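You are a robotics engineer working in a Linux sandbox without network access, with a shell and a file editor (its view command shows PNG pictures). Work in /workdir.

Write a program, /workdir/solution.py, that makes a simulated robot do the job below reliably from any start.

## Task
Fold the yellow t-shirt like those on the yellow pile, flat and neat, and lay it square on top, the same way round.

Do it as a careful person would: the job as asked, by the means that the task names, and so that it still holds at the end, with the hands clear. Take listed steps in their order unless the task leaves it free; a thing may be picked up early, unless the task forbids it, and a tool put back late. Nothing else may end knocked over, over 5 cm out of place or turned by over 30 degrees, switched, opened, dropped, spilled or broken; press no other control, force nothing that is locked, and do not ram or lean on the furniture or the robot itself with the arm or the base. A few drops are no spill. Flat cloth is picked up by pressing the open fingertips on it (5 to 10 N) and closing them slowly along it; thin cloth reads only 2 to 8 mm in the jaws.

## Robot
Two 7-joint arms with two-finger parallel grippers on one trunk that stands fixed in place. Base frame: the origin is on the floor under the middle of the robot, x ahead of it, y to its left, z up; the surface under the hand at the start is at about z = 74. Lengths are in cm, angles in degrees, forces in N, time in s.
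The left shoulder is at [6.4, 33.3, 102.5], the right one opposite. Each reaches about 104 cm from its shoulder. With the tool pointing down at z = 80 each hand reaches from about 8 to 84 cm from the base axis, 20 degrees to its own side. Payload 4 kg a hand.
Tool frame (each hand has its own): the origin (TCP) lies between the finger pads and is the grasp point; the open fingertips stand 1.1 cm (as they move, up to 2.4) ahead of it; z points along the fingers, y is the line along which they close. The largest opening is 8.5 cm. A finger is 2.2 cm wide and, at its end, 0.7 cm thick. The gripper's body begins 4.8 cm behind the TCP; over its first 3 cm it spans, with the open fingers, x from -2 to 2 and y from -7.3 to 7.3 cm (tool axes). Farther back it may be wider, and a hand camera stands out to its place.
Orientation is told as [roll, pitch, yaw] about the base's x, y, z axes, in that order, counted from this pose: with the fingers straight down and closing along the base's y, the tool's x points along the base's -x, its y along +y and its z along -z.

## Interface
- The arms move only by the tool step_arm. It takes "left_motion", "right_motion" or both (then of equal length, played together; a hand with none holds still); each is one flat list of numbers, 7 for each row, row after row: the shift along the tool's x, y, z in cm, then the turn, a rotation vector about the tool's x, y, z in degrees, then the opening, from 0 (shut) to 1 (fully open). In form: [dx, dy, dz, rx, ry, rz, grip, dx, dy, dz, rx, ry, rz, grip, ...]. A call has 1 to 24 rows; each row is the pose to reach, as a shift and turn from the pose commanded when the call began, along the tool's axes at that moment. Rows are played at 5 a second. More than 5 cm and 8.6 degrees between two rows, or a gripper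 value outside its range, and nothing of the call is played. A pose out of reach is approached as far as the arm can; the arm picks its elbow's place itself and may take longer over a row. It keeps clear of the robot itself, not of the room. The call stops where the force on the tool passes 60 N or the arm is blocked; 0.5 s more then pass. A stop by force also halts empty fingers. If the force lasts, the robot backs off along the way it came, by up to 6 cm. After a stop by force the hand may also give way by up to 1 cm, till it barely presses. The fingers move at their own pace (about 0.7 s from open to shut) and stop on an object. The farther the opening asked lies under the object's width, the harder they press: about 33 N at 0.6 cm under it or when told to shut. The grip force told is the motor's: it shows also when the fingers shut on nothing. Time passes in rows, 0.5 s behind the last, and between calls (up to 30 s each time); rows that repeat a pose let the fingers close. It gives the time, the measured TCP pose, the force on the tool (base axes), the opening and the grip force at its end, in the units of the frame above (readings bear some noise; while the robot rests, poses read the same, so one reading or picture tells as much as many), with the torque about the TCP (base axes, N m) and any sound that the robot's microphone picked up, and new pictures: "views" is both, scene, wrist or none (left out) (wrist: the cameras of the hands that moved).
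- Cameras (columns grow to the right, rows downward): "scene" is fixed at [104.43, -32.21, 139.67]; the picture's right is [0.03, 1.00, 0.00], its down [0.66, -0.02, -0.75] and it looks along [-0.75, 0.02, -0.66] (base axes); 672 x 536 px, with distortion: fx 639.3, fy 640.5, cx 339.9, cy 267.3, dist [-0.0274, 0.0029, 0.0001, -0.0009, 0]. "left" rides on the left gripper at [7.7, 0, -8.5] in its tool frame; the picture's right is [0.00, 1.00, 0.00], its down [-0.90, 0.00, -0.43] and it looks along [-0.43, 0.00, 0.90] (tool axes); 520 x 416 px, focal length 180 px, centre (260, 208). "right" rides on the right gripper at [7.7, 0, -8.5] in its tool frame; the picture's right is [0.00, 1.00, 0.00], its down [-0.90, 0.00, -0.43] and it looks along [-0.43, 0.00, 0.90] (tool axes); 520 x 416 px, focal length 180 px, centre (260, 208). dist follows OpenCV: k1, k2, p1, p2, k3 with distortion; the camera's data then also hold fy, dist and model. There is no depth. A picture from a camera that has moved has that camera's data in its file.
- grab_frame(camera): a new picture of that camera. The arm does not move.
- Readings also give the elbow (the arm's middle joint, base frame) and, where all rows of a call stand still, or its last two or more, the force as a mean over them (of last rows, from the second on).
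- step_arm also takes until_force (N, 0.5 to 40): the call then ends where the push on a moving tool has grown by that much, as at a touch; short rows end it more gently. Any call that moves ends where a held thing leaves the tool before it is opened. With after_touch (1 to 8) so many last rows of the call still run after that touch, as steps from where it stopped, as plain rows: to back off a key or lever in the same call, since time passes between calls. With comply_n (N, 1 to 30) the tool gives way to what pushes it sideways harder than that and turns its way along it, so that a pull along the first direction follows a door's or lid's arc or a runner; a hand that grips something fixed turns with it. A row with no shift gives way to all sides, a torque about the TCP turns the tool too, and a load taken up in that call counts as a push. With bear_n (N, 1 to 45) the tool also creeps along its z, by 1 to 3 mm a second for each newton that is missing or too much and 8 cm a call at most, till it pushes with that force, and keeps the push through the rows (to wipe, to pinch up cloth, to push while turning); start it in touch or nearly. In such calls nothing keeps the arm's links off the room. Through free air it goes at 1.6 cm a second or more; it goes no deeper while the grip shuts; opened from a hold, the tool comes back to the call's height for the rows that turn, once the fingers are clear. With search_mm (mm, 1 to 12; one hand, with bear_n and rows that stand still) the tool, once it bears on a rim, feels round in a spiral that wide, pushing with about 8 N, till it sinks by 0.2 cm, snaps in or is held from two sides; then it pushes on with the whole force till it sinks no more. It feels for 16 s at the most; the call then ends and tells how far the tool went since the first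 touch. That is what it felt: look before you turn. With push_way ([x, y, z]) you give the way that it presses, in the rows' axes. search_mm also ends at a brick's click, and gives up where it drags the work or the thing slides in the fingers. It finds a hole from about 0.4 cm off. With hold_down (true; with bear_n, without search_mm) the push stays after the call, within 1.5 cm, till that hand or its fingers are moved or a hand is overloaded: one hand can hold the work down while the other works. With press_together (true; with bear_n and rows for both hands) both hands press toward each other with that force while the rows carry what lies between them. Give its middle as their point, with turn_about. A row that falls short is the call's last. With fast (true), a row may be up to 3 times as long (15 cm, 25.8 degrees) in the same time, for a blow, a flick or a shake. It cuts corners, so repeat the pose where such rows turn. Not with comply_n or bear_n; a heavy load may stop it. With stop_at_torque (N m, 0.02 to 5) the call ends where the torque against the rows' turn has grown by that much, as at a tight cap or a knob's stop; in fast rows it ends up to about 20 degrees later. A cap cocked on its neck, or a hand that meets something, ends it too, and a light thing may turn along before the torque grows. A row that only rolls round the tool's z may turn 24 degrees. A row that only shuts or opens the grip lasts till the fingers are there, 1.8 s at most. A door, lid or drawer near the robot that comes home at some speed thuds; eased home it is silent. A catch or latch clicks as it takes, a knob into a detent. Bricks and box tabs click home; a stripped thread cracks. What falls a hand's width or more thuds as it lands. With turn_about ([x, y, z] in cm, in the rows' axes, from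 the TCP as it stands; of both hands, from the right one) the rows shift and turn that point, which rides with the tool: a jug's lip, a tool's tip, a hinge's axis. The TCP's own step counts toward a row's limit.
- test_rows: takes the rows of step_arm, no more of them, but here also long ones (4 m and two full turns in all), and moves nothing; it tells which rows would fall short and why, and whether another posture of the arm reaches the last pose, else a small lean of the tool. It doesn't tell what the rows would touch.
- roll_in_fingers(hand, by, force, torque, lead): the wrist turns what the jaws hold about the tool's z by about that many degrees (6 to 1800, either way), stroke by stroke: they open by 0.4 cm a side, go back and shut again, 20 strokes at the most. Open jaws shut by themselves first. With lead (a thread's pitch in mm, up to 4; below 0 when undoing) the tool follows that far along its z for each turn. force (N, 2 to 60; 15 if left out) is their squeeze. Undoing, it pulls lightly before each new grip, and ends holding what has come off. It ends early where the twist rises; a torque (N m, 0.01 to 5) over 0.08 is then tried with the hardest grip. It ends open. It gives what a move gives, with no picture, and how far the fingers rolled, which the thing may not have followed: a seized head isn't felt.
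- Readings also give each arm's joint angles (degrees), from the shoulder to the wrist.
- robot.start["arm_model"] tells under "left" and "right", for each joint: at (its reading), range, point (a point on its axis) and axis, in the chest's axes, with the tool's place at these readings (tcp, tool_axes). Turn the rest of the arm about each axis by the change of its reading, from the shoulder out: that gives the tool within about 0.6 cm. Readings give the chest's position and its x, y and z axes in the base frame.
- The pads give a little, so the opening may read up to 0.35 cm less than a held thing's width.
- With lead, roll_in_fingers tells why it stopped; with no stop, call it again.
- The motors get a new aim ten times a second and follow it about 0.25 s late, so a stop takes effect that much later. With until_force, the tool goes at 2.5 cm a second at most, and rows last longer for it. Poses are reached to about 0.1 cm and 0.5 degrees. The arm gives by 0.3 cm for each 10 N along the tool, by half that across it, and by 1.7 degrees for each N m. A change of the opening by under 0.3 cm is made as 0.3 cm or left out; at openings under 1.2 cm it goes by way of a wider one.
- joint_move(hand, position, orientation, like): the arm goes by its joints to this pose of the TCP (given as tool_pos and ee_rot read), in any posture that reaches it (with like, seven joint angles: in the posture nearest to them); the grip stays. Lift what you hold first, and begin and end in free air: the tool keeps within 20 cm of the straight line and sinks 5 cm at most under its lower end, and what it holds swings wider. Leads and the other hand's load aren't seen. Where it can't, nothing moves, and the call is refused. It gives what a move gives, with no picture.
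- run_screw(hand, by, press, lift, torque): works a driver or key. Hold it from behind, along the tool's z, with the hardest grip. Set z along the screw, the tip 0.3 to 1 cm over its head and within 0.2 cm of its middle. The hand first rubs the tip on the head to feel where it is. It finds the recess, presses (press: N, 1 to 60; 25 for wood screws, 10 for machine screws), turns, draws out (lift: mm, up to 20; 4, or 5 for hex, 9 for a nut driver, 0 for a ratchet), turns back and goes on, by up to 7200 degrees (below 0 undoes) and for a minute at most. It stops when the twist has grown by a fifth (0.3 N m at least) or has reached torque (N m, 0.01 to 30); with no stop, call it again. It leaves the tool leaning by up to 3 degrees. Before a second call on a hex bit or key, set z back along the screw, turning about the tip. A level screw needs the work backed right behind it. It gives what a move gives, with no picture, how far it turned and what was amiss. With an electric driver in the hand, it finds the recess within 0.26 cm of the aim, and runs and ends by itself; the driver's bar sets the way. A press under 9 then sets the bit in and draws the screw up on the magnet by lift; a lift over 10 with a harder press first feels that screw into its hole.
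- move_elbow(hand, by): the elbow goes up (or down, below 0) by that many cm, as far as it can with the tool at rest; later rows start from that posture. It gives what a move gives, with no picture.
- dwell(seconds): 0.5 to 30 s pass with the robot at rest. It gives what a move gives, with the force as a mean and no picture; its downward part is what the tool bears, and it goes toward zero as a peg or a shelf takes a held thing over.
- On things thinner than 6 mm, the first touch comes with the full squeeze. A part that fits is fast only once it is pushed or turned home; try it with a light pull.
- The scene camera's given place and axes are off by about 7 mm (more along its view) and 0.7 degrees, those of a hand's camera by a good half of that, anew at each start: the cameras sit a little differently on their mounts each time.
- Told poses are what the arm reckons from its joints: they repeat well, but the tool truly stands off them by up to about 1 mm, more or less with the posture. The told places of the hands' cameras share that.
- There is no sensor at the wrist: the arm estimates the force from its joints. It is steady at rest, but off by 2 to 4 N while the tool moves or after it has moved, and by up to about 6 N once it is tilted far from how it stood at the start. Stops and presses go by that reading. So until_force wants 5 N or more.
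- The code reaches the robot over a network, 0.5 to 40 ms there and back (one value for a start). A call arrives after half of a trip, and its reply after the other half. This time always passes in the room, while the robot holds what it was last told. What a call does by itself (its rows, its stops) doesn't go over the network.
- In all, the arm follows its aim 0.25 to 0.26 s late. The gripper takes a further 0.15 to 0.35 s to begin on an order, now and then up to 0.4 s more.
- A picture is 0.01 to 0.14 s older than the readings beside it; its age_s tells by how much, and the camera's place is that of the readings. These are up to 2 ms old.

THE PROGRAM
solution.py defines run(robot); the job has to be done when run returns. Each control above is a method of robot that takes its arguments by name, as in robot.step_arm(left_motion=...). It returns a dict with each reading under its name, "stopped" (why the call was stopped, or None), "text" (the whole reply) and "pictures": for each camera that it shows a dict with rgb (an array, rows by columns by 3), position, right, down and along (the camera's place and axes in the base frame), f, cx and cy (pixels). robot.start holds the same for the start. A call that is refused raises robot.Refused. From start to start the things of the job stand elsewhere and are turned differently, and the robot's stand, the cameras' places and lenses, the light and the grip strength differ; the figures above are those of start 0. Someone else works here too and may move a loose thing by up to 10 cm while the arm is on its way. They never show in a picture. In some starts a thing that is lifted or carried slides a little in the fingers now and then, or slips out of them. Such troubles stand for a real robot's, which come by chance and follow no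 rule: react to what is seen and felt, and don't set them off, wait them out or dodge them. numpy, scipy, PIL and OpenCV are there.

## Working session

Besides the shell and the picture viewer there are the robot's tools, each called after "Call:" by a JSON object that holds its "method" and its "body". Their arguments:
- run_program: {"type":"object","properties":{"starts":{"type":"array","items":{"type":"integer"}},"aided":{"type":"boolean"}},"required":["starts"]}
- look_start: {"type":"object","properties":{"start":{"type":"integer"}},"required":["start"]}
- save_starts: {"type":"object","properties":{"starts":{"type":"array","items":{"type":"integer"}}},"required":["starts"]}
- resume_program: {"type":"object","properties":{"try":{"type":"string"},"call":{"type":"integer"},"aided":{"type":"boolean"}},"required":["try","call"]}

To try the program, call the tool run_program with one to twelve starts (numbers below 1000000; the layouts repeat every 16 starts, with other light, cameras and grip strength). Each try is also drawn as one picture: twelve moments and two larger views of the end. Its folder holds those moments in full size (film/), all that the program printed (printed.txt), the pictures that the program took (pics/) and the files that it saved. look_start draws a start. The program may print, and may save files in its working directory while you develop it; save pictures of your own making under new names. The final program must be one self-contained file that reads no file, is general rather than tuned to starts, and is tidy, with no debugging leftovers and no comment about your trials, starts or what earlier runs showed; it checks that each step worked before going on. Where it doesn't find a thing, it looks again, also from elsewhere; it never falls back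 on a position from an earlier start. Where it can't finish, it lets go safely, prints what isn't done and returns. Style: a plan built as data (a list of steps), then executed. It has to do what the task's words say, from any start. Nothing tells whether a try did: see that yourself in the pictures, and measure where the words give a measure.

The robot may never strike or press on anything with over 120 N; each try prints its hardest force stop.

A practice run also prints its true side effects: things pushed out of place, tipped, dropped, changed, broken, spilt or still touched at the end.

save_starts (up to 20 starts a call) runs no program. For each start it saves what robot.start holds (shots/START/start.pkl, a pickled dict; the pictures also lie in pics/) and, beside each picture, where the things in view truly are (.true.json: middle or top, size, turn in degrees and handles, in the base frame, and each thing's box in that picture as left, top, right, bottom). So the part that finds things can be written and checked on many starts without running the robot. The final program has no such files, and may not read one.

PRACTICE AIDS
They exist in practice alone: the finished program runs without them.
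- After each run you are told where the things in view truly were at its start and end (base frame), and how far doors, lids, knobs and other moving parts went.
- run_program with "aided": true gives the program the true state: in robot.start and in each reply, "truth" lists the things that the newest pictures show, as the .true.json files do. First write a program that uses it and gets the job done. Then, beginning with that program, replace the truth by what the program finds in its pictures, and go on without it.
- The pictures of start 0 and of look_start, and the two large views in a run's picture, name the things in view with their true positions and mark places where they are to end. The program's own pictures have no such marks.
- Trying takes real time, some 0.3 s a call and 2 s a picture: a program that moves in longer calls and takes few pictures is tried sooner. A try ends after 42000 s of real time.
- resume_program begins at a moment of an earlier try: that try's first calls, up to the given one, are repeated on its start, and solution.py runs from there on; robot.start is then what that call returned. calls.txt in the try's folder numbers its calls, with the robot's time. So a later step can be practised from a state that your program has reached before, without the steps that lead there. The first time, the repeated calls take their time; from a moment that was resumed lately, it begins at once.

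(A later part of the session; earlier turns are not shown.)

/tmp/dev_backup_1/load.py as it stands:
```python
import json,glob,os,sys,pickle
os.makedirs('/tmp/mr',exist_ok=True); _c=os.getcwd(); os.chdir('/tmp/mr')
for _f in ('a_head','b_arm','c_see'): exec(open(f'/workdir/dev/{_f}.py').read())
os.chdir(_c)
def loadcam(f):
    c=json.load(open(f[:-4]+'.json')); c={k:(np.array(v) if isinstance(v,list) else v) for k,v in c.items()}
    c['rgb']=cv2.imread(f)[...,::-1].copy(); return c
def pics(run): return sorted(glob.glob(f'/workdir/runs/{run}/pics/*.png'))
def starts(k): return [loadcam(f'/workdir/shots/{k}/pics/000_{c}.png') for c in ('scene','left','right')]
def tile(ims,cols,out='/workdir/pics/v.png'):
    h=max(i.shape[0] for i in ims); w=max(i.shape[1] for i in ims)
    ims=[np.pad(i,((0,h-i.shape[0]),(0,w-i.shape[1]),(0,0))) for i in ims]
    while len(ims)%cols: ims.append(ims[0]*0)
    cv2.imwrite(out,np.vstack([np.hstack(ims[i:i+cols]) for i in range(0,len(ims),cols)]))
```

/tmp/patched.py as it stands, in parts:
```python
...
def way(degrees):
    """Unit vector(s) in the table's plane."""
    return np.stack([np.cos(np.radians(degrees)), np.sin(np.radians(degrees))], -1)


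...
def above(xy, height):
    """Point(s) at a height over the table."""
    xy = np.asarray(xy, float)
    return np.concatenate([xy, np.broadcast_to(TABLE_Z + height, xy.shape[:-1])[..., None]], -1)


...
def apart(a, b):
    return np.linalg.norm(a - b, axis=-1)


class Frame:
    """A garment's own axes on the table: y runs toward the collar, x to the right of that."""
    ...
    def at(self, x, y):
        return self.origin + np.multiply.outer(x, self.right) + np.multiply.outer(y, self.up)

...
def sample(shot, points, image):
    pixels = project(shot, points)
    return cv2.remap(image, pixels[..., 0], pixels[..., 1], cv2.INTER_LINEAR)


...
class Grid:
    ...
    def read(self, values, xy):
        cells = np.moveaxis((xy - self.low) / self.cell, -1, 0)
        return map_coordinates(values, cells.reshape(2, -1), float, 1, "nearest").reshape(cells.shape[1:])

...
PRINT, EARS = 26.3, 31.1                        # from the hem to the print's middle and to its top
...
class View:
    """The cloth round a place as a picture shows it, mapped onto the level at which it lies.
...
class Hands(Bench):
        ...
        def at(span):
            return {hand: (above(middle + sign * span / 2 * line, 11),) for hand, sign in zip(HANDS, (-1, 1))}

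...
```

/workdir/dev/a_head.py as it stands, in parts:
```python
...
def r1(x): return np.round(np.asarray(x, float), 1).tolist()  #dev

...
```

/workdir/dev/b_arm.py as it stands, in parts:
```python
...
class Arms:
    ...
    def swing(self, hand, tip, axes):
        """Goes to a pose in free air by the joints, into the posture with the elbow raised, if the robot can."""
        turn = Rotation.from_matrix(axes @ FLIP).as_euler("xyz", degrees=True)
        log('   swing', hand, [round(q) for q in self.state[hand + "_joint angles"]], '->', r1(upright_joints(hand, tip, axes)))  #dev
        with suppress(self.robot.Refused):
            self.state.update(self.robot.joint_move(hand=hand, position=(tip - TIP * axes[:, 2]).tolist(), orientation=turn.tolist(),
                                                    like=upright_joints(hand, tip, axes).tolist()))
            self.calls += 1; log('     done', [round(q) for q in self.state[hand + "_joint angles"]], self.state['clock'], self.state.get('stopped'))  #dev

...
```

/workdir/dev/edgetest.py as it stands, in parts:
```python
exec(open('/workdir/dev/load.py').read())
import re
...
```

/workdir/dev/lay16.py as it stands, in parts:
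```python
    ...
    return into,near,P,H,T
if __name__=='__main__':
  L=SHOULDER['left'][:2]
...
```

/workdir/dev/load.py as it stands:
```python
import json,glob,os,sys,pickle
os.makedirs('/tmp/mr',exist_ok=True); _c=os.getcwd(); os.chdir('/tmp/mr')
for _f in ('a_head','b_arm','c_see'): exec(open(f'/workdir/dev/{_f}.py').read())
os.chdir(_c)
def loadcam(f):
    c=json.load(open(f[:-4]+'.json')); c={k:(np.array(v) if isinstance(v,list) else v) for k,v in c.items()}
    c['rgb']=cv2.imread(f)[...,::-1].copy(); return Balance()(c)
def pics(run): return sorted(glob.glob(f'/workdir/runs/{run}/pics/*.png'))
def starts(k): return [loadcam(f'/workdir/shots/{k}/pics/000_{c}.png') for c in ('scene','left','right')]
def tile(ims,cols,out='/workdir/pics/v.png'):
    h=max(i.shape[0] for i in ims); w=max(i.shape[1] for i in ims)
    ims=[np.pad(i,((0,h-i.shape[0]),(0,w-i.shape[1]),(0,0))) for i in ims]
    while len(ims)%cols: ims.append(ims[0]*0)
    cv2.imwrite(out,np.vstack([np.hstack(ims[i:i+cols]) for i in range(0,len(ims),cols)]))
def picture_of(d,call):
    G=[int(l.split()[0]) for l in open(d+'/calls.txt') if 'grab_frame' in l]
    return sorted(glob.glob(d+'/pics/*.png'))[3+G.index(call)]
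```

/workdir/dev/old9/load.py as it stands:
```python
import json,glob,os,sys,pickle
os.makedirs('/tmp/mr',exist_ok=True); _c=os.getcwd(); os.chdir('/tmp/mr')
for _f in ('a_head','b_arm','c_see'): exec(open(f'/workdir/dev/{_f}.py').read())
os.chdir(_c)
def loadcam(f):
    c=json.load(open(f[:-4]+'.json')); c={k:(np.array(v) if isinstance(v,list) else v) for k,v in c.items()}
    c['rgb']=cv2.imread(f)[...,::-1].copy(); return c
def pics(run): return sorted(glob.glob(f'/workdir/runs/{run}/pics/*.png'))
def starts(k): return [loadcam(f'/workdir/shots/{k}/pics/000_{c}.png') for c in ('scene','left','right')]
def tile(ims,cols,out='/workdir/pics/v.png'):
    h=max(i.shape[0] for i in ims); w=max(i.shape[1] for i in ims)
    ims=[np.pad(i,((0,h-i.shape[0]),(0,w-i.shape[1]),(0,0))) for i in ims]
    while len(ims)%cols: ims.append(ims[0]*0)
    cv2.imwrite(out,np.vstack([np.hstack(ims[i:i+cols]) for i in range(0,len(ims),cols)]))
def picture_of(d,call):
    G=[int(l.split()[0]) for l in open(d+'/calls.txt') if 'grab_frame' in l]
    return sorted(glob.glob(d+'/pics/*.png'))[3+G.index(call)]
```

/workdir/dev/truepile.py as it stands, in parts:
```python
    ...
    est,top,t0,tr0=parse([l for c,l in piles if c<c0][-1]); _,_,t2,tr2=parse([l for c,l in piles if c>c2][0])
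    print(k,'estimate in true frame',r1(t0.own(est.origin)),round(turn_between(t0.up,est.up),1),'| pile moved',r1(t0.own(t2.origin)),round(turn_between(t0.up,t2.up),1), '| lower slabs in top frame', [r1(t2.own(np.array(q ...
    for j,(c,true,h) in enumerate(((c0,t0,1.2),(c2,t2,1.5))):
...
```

View /workdir/runs/024_start204/film.png

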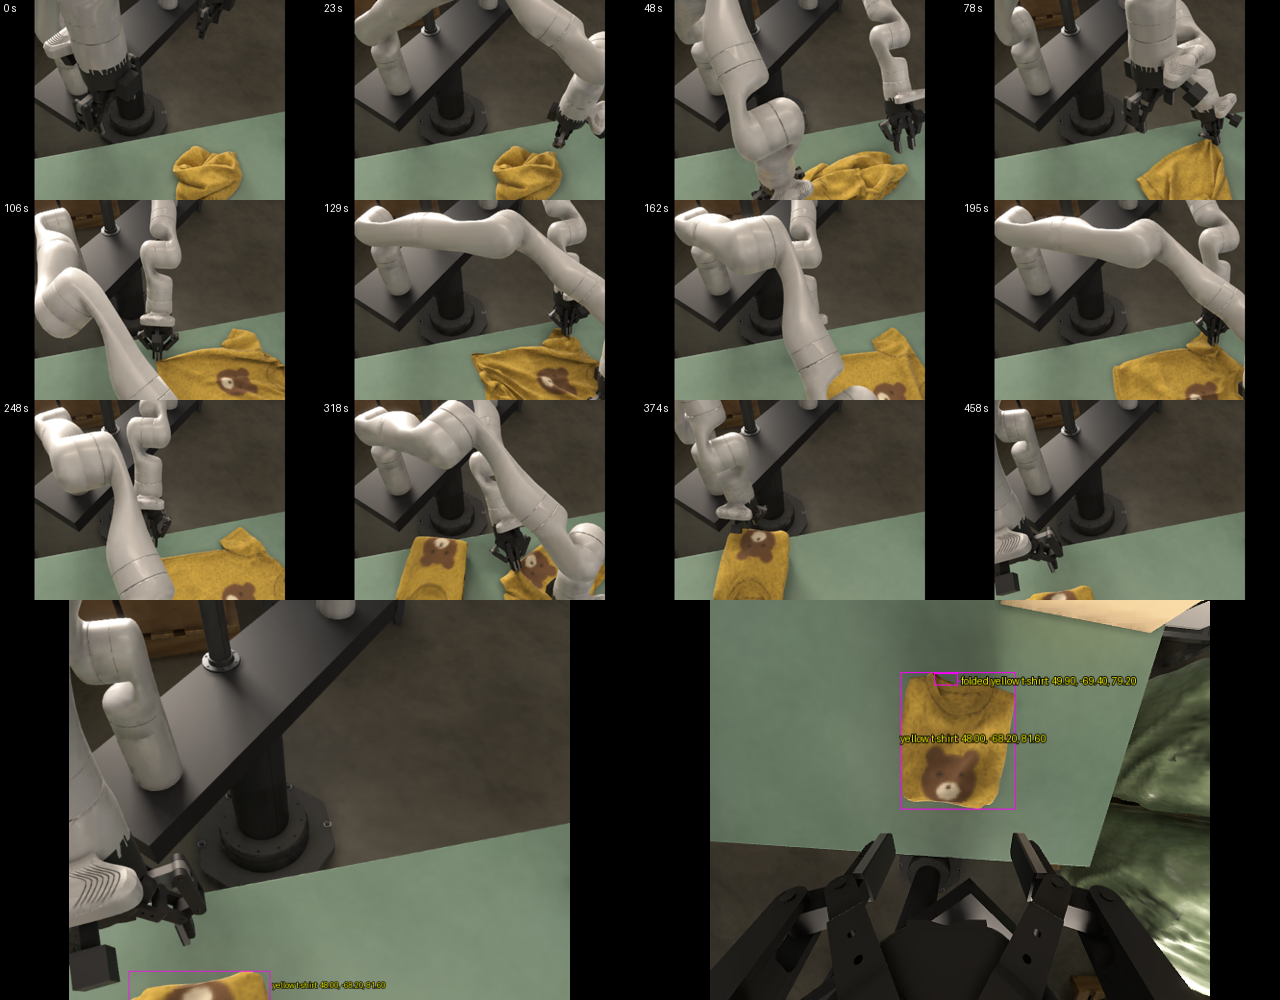

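```bash
cd /workdir && cat > dev/end024.py <<'E'
exec(open('/workdir/dev/load.py').read())
T={200:((69.4,-23.0,-87),(69.6,-23.4),(80.4,-22.6,82.2),[[79.1,-23.5,80.8],[76.2,-26.7,81.1],[70.9,-19.4,80.3],[71.8,-23.1,81.0]],(70.5,-21.8,-91)),
201:((41.6,-84.1,-137),(41.3,-84.2),(48.7,-92.1,80.8),[[46.6,-91.5,80.9],[47.2,-90.6,80.4],[46.1,-83.0,80.3],[43.8,-89.0,81.5]],(41.1,-84.2,-134)),
202:((67.1,-48.2,-108),(66.4,-48.6),(77.1,-52.6,80.4),[[73.6,-48.7,81.2],[73.9,-55.1,80.9],[70.4,-45.4,80.3],[69.9,-51.3,81.6]],(67.7,-48.5,-105)),
203:((43.4,-67.3,-160),(41.9,-66.3),(46.1,-76.6,81.0),[[46.3,-73.5,80.4],[44.9,-75.9,81.3],[47.5,-67.7,80.3],[43.0,-68.6,80.7]],(42.6,-68.3,-164)),
204:((49.9,-69.4,-140),(48.0,-68.2),(56.2,-76.2,80.5),[[52.5,-74.4,81.5],[49.2,-76.5,80.8],[53.0,-67.3,80.3],[49.3,-71.1,80.7]],(49.7,-71.1,-140)),
205:((48.2,-70.3,-134),(47.6,-69.4),(55.6,-78.3,80.4),[[51.5,-74.0,82.7],[53.1,-74.9,81.3],[52.7,-68.2,80.3],[53.2,-71.6,81.9]],(46.8,-70.9,-131)),
206:((32.3,-78.3,-109),(32.8,-78.9),(42.3,-83.5,80.6),[[42.1,-80.4,80.4],[40.2,-83.9,80.4],[32.4,-78.9,80.3],[36.5,-80.5,81.2]],(32.3,-78.6,-107)),
207:((65.2,-53.2,-166),(64.3,-52.9),(67.9,-64.4,80.4),[[64.9,-60.7,81.8],[64.3,-60.9,81.3],[68.5,-55.1,81.0],[65.2,-56.3,80.8]],(65.9,-53.1,-166)),
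208:((41.4,-57.2,-155),(40.1,-56.5),(47.8,-66.3,80.6),[[41.9,-63.1,81.2],[42.6,-65.0,80.4],[40.0,-57.0,81.4],[44.9,-53.9,80.3]],(43.2,-55.8,-153)),
209:((43.2,-71.2,-144),(41.6,-72.2),(49.1,-80.2,81.5),[[49.6,-79.8,80.4],[46.1,-78.2,80.4],[44.8,-70.3,80.3],[44.0,-74.1,81.1]],(42.7,-72.1,-145)),
210:((43.2,-67.8,-166),(42.9,-68.9),(46.7,-78.9,80.6),[[50.0,-79.2,80.3],[43.4,-76.0,80.4],[46.5,-69.6,80.3],[44.2,-73.1,80.7]],(42.4,-68.7,-168)),
211:((50.2,-70.3,-139),(49.6,-71.2),(57.6,-78.1,81.7),[[57.2,-78.4,80.9],[51.5,-79.2,80.8],[52.9,-69.1,80.3],[48.2,-73.4,80.9]],(50.3,-70.9,-141))}
if __name__=='__main__':
  ims=[]; sc=14
  for k,(p,c,n,own,p0) in T.items():
    F=Frame(np.array(p[:2]),way(p[2]+90)); d=f'/workdir/runs/024_start{k}'
    shot=loadcam(sorted(glob.glob(d+'/pics/*right.png'))[-1]); h=7.7
    v=View(shot,F.origin,h,22,lambda level: apart(level[...,:2],F.origin)<21,.5); rx,ry=F.own(v.rim)
    G=Frame(F.at(0,-33),F.up); px_,py_=F.own(v.grid.xy[v.print]); G=Frame(F.at(px_.mean(),py_.max()-EARS),F.up)
    print(k,'x',r1([rx.min(),rx.max()]),'y',r1([ry.min(),ry.max()]),'size',r1([np.ptp(rx),np.ptp(ry)]),'over',round(max(np.abs(rx).max()-9.45,np.abs(ry).max()-11.45),1),'| true centre',r1(F.own(np.array(c))),'neck',r1(F.own(np.array(n[:2]))),'own',[r1(F.own(np.array(q[:2]))) for q in own],'| pile moved',round(float(apart(F.origin,np.array(p0[:2]))),1),p[2]-p0[2], 'cam',r1(F.own(shot['position'][:2])))
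    X,Y=np.meshgrid(np.arange(-16,16,1/sc),np.arange(16,-16,-1/sc)); im=sample(shot,above(F.at(X,Y),h),shot['rgb'])[...,::-1].copy()
    px=lambda a,b:(int((a+16)*sc),int((16-b)*sc))
    cv2.rectangle(im,px(-9.45,11.45),px(9.45,-11.45),(255,0,255),1); cv2.rectangle(im,px(-10.95,12.95),px(10.95,-12.95),(0,0,255),1)
    cv2.circle(im,px(*F.own(np.array(n[:2]))),3,(255,0,0),-1); cv2.putText(im,f'{k}',(3,14),0,.5,(255,255,255),1); ims.append(im)
  tile(ims,4)
E
python3 dev/end024.py
```

```text
200 x [-9.5, 10.2] y [-10.9, 12.2] size [19.7, 23.1] over 0.8 | true centre [0.4, 0.2] neck [0.2, 11.0] own [[1.0, 9.7], [4.1, 6.6], [-3.5, 1.7], [0.2, 2.4]] | pile moved 1.6 4 cam [-0.5, -1.6]
201 x [-9.3, 9.2] y [-11.4, 12.0] size [18.6, 23.4] over 0.5 | true centre [0.3, -0.1] neck [0.3, 10.7] own [[1.4, 8.8], [0.3, 8.6], [-4.0, 2.3], [1.7, 5.1]] | pile moved 0.5 -3 cam [0.0, -2.8]
202 x [-8.7, 9.6] y [-11.0, 12.2] size [18.3, 23.2] over 0.8 | true centre [0.6, -0.5] neck [1.1, 10.9] own [[-1.5, 6.3], [4.5, 8.6], [-3.7, 2.3], [2.1, 3.6]] | pile moved 0.7 -3 cam [0.4, -1.5]
203 x [-8.9, 10.0] y [-12.5, 10.6] size [18.9, 23.1] over 1.0 | true centre [1.1, -1.5] neck [0.6, 9.7] own [[-0.6, 6.8], [1.5, 8.6], [-3.7, 1.8], [0.8, 1.1]] | pile moved 1.3 4 cam [2.1, -1.8]
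204 x [-9.8, 9.4] y [-13.4, 9.4] size [19.2, 22.8] over 1.9 | true centre [0.7, -2.1] neck [-0.5, 9.3] own [[1.2, 5.5], [5.1, 5.0], [-3.7, 0.4], [1.6, 0.9]] | pile moved 1.7 0 cam [0.9, -2.7]
205 x [-10.0, 8.2] y [-12.6, 11.8] size [18.2, 24.3] over 1.1 | true centre [-0.2, -1.1] neck [0.6, 10.9] own [[0.4, 4.9], [-0.1, 6.7], [-4.6, 1.8], [-2.5, 4.5]] | pile moved 1.5 -3 cam [0.7, -3.2]
206 x [-9.8, 11.3] y [-10.3, 13.0] size [21.1, 23.3] over 1.8 | true centre [0.4, 0.7] neck [1.7, 11.1] own [[-1.2, 9.9], [2.7, 9.3], [0.5, 0.3], [0.7, 4.7]] | pile moved 0.3 -2 cam [-1.3, -1.4]
207 x [-8.6, 10.2] y [-11.3, 12.1] size [18.9, 23.4] over 0.8 | true centre [0.8, -0.5] neck [0.1, 11.5] own [[2.1, 7.2], [2.7, 7.3], [-2.7, 2.6], [0.7, 3.0]] | pile moved 0.7 0 cam [2.2, -1.6]
208 x [-9.0, 11.4] y [-12.6, 12.7] size [20.4, 25.3] over 2.0 | true centre [0.9, -1.2] neck [-2.0, 11.0] own [[2.0, 5.6], [2.2, 7.6], [1.2, -0.8], [-4.6, -1.5]] | pile moved 2.3 -2 cam [-0.7, 2.9]
209 x [-8.3, 11.8] y [-10.7, 11.3] size [20.0, 22.0] over 2.3 | true centre [1.9, -0.1] neck [0.5, 10.7] own [[-0.1, 10.7], [1.8, 7.4], [-1.8, 0.2], [1.1, 2.8]] | pile moved 1.0 1 cam [1.4, -2.5]
210 x [-8.9, 10.2] y [-10.5, 12.7] size [19.1, 23.2] over 1.3 | true centre [0.6, 1.0] neck [-0.7, 11.6] own [[-3.8, 12.7], [1.8, 8.0], [-2.8, 2.5], [0.3, 5.4]] | pile moved 1.2 2 cam [2.5, -1.7]
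211 x [-8.8, 11.2] y [-10.4, 12.4] size [19.9, 22.8] over 1.7 | true centre [1.0, 0.3] neck [-0.5, 10.7] own [[0.0, 10.7], [4.9, 7.6], [-2.8, 0.9], [3.5, 1.0]] | pile moved 0.6 2 cam [1.0, -2.0]
```

View /workdir/pics/v.png

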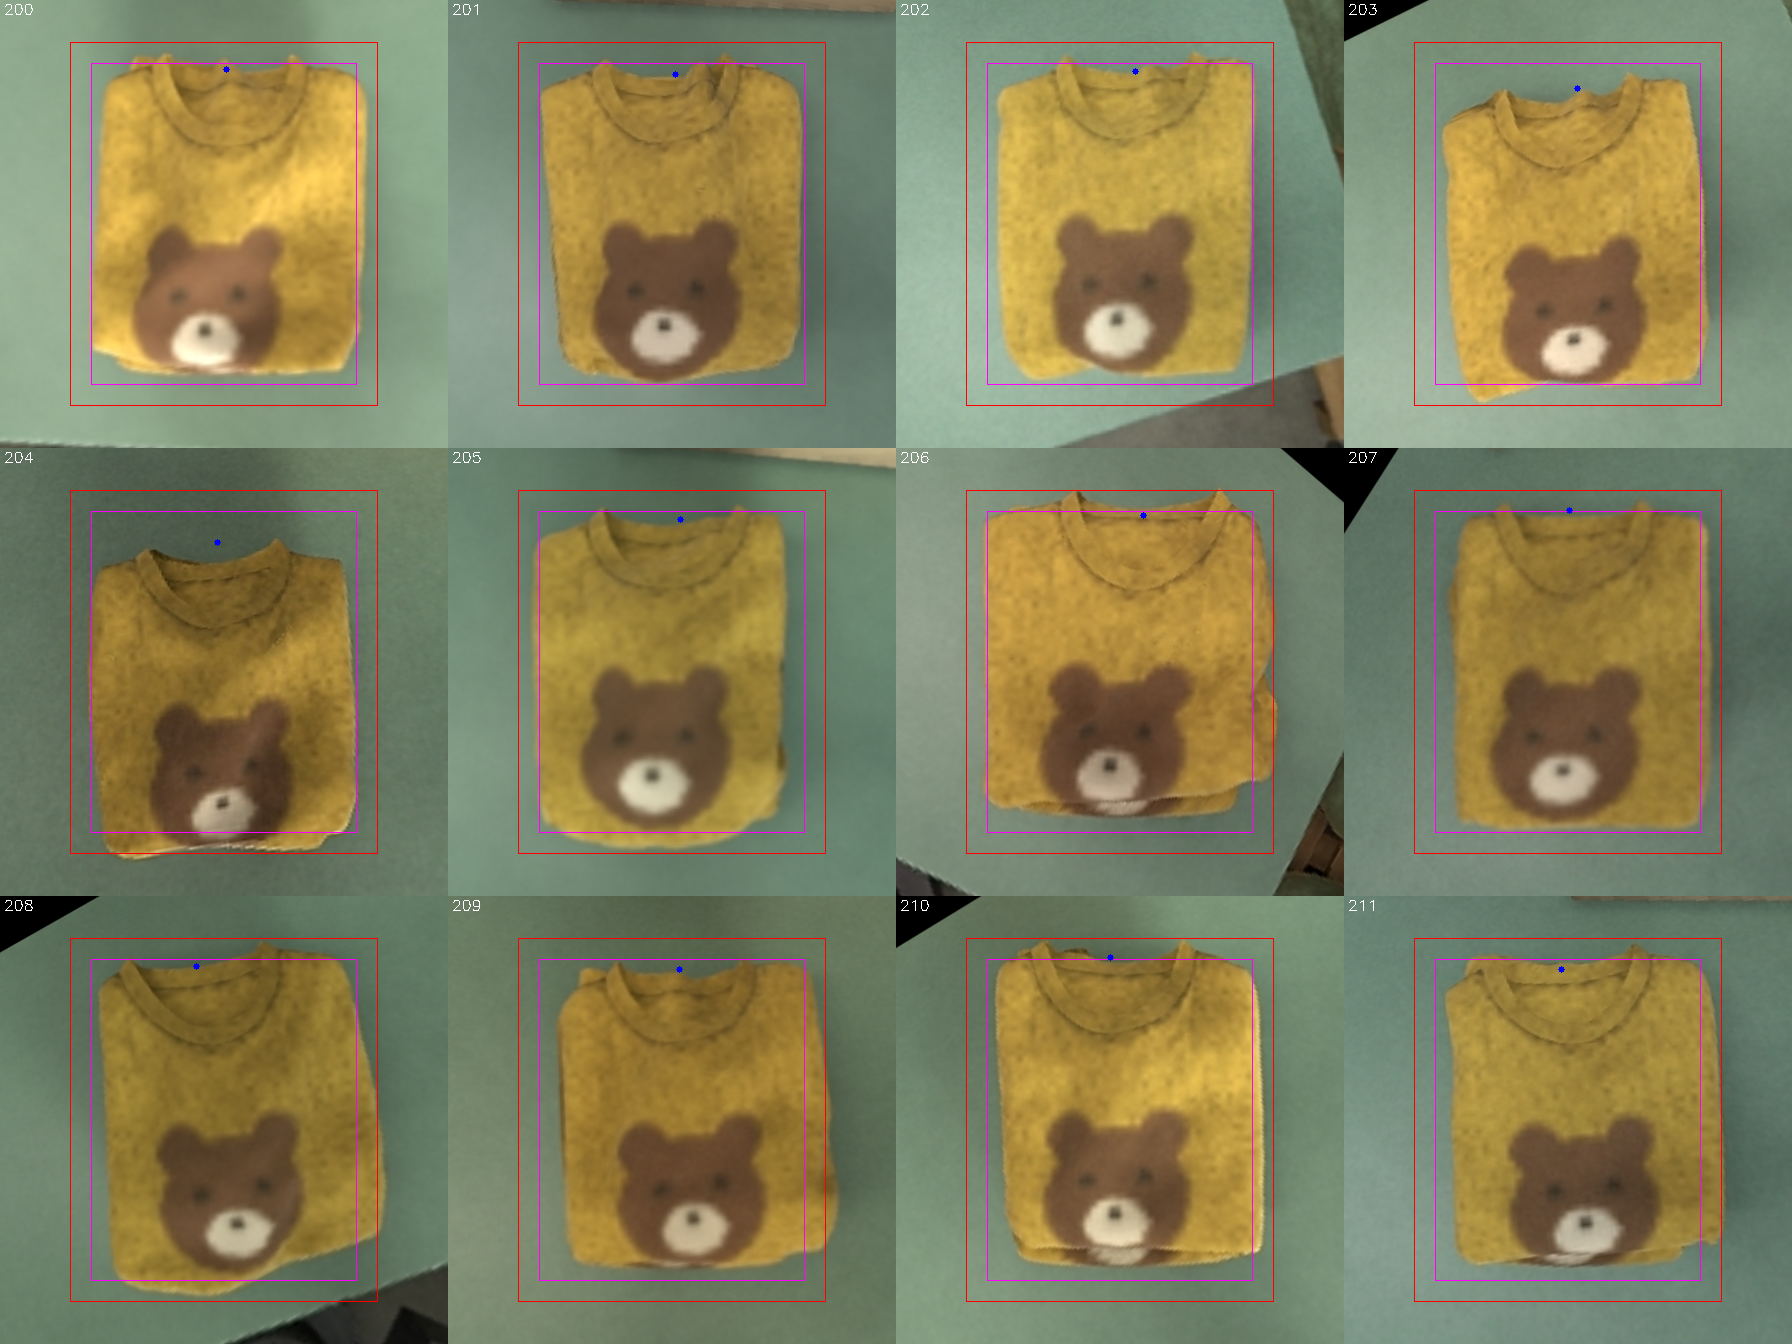

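```bash
cd /workdir; ls; ls dev; cmp solution.py dev/final_024.py && echo same; wc solution.py; ls tries 2>/dev/null | tail -30
```

```text
dev
pics
runs
shots
solution.py
start0
a_head.py
ann.py
ann2.py
b_arm.py
base.py
brief.sh
build.sh
c_see.py
clean.py
d_job.py
d_job9.py
during.py
e2.py
e3.py
e4.py
ed.py
edge.py
edgetest.py
end024.py
final.sh
final_024.py
flats.py
key.py
lay16.py
lib.py
light.py
load.py
mall.sh
mh.sh
mock.py
mockrun.py
moved.py
old
old12
old13
old14
old17
old18
old21
old5
old6
old9
onpile.py
ortho.py
pl16.py
places.py
rightedge.py
see.py
sheet.py
sheet2.py
side.py
sol9.py
strip.py
t1.py
topmap.py
truefinal.py
truepile.py
vs.py
world.py
same
 1591 10727 86773 solution.py
```

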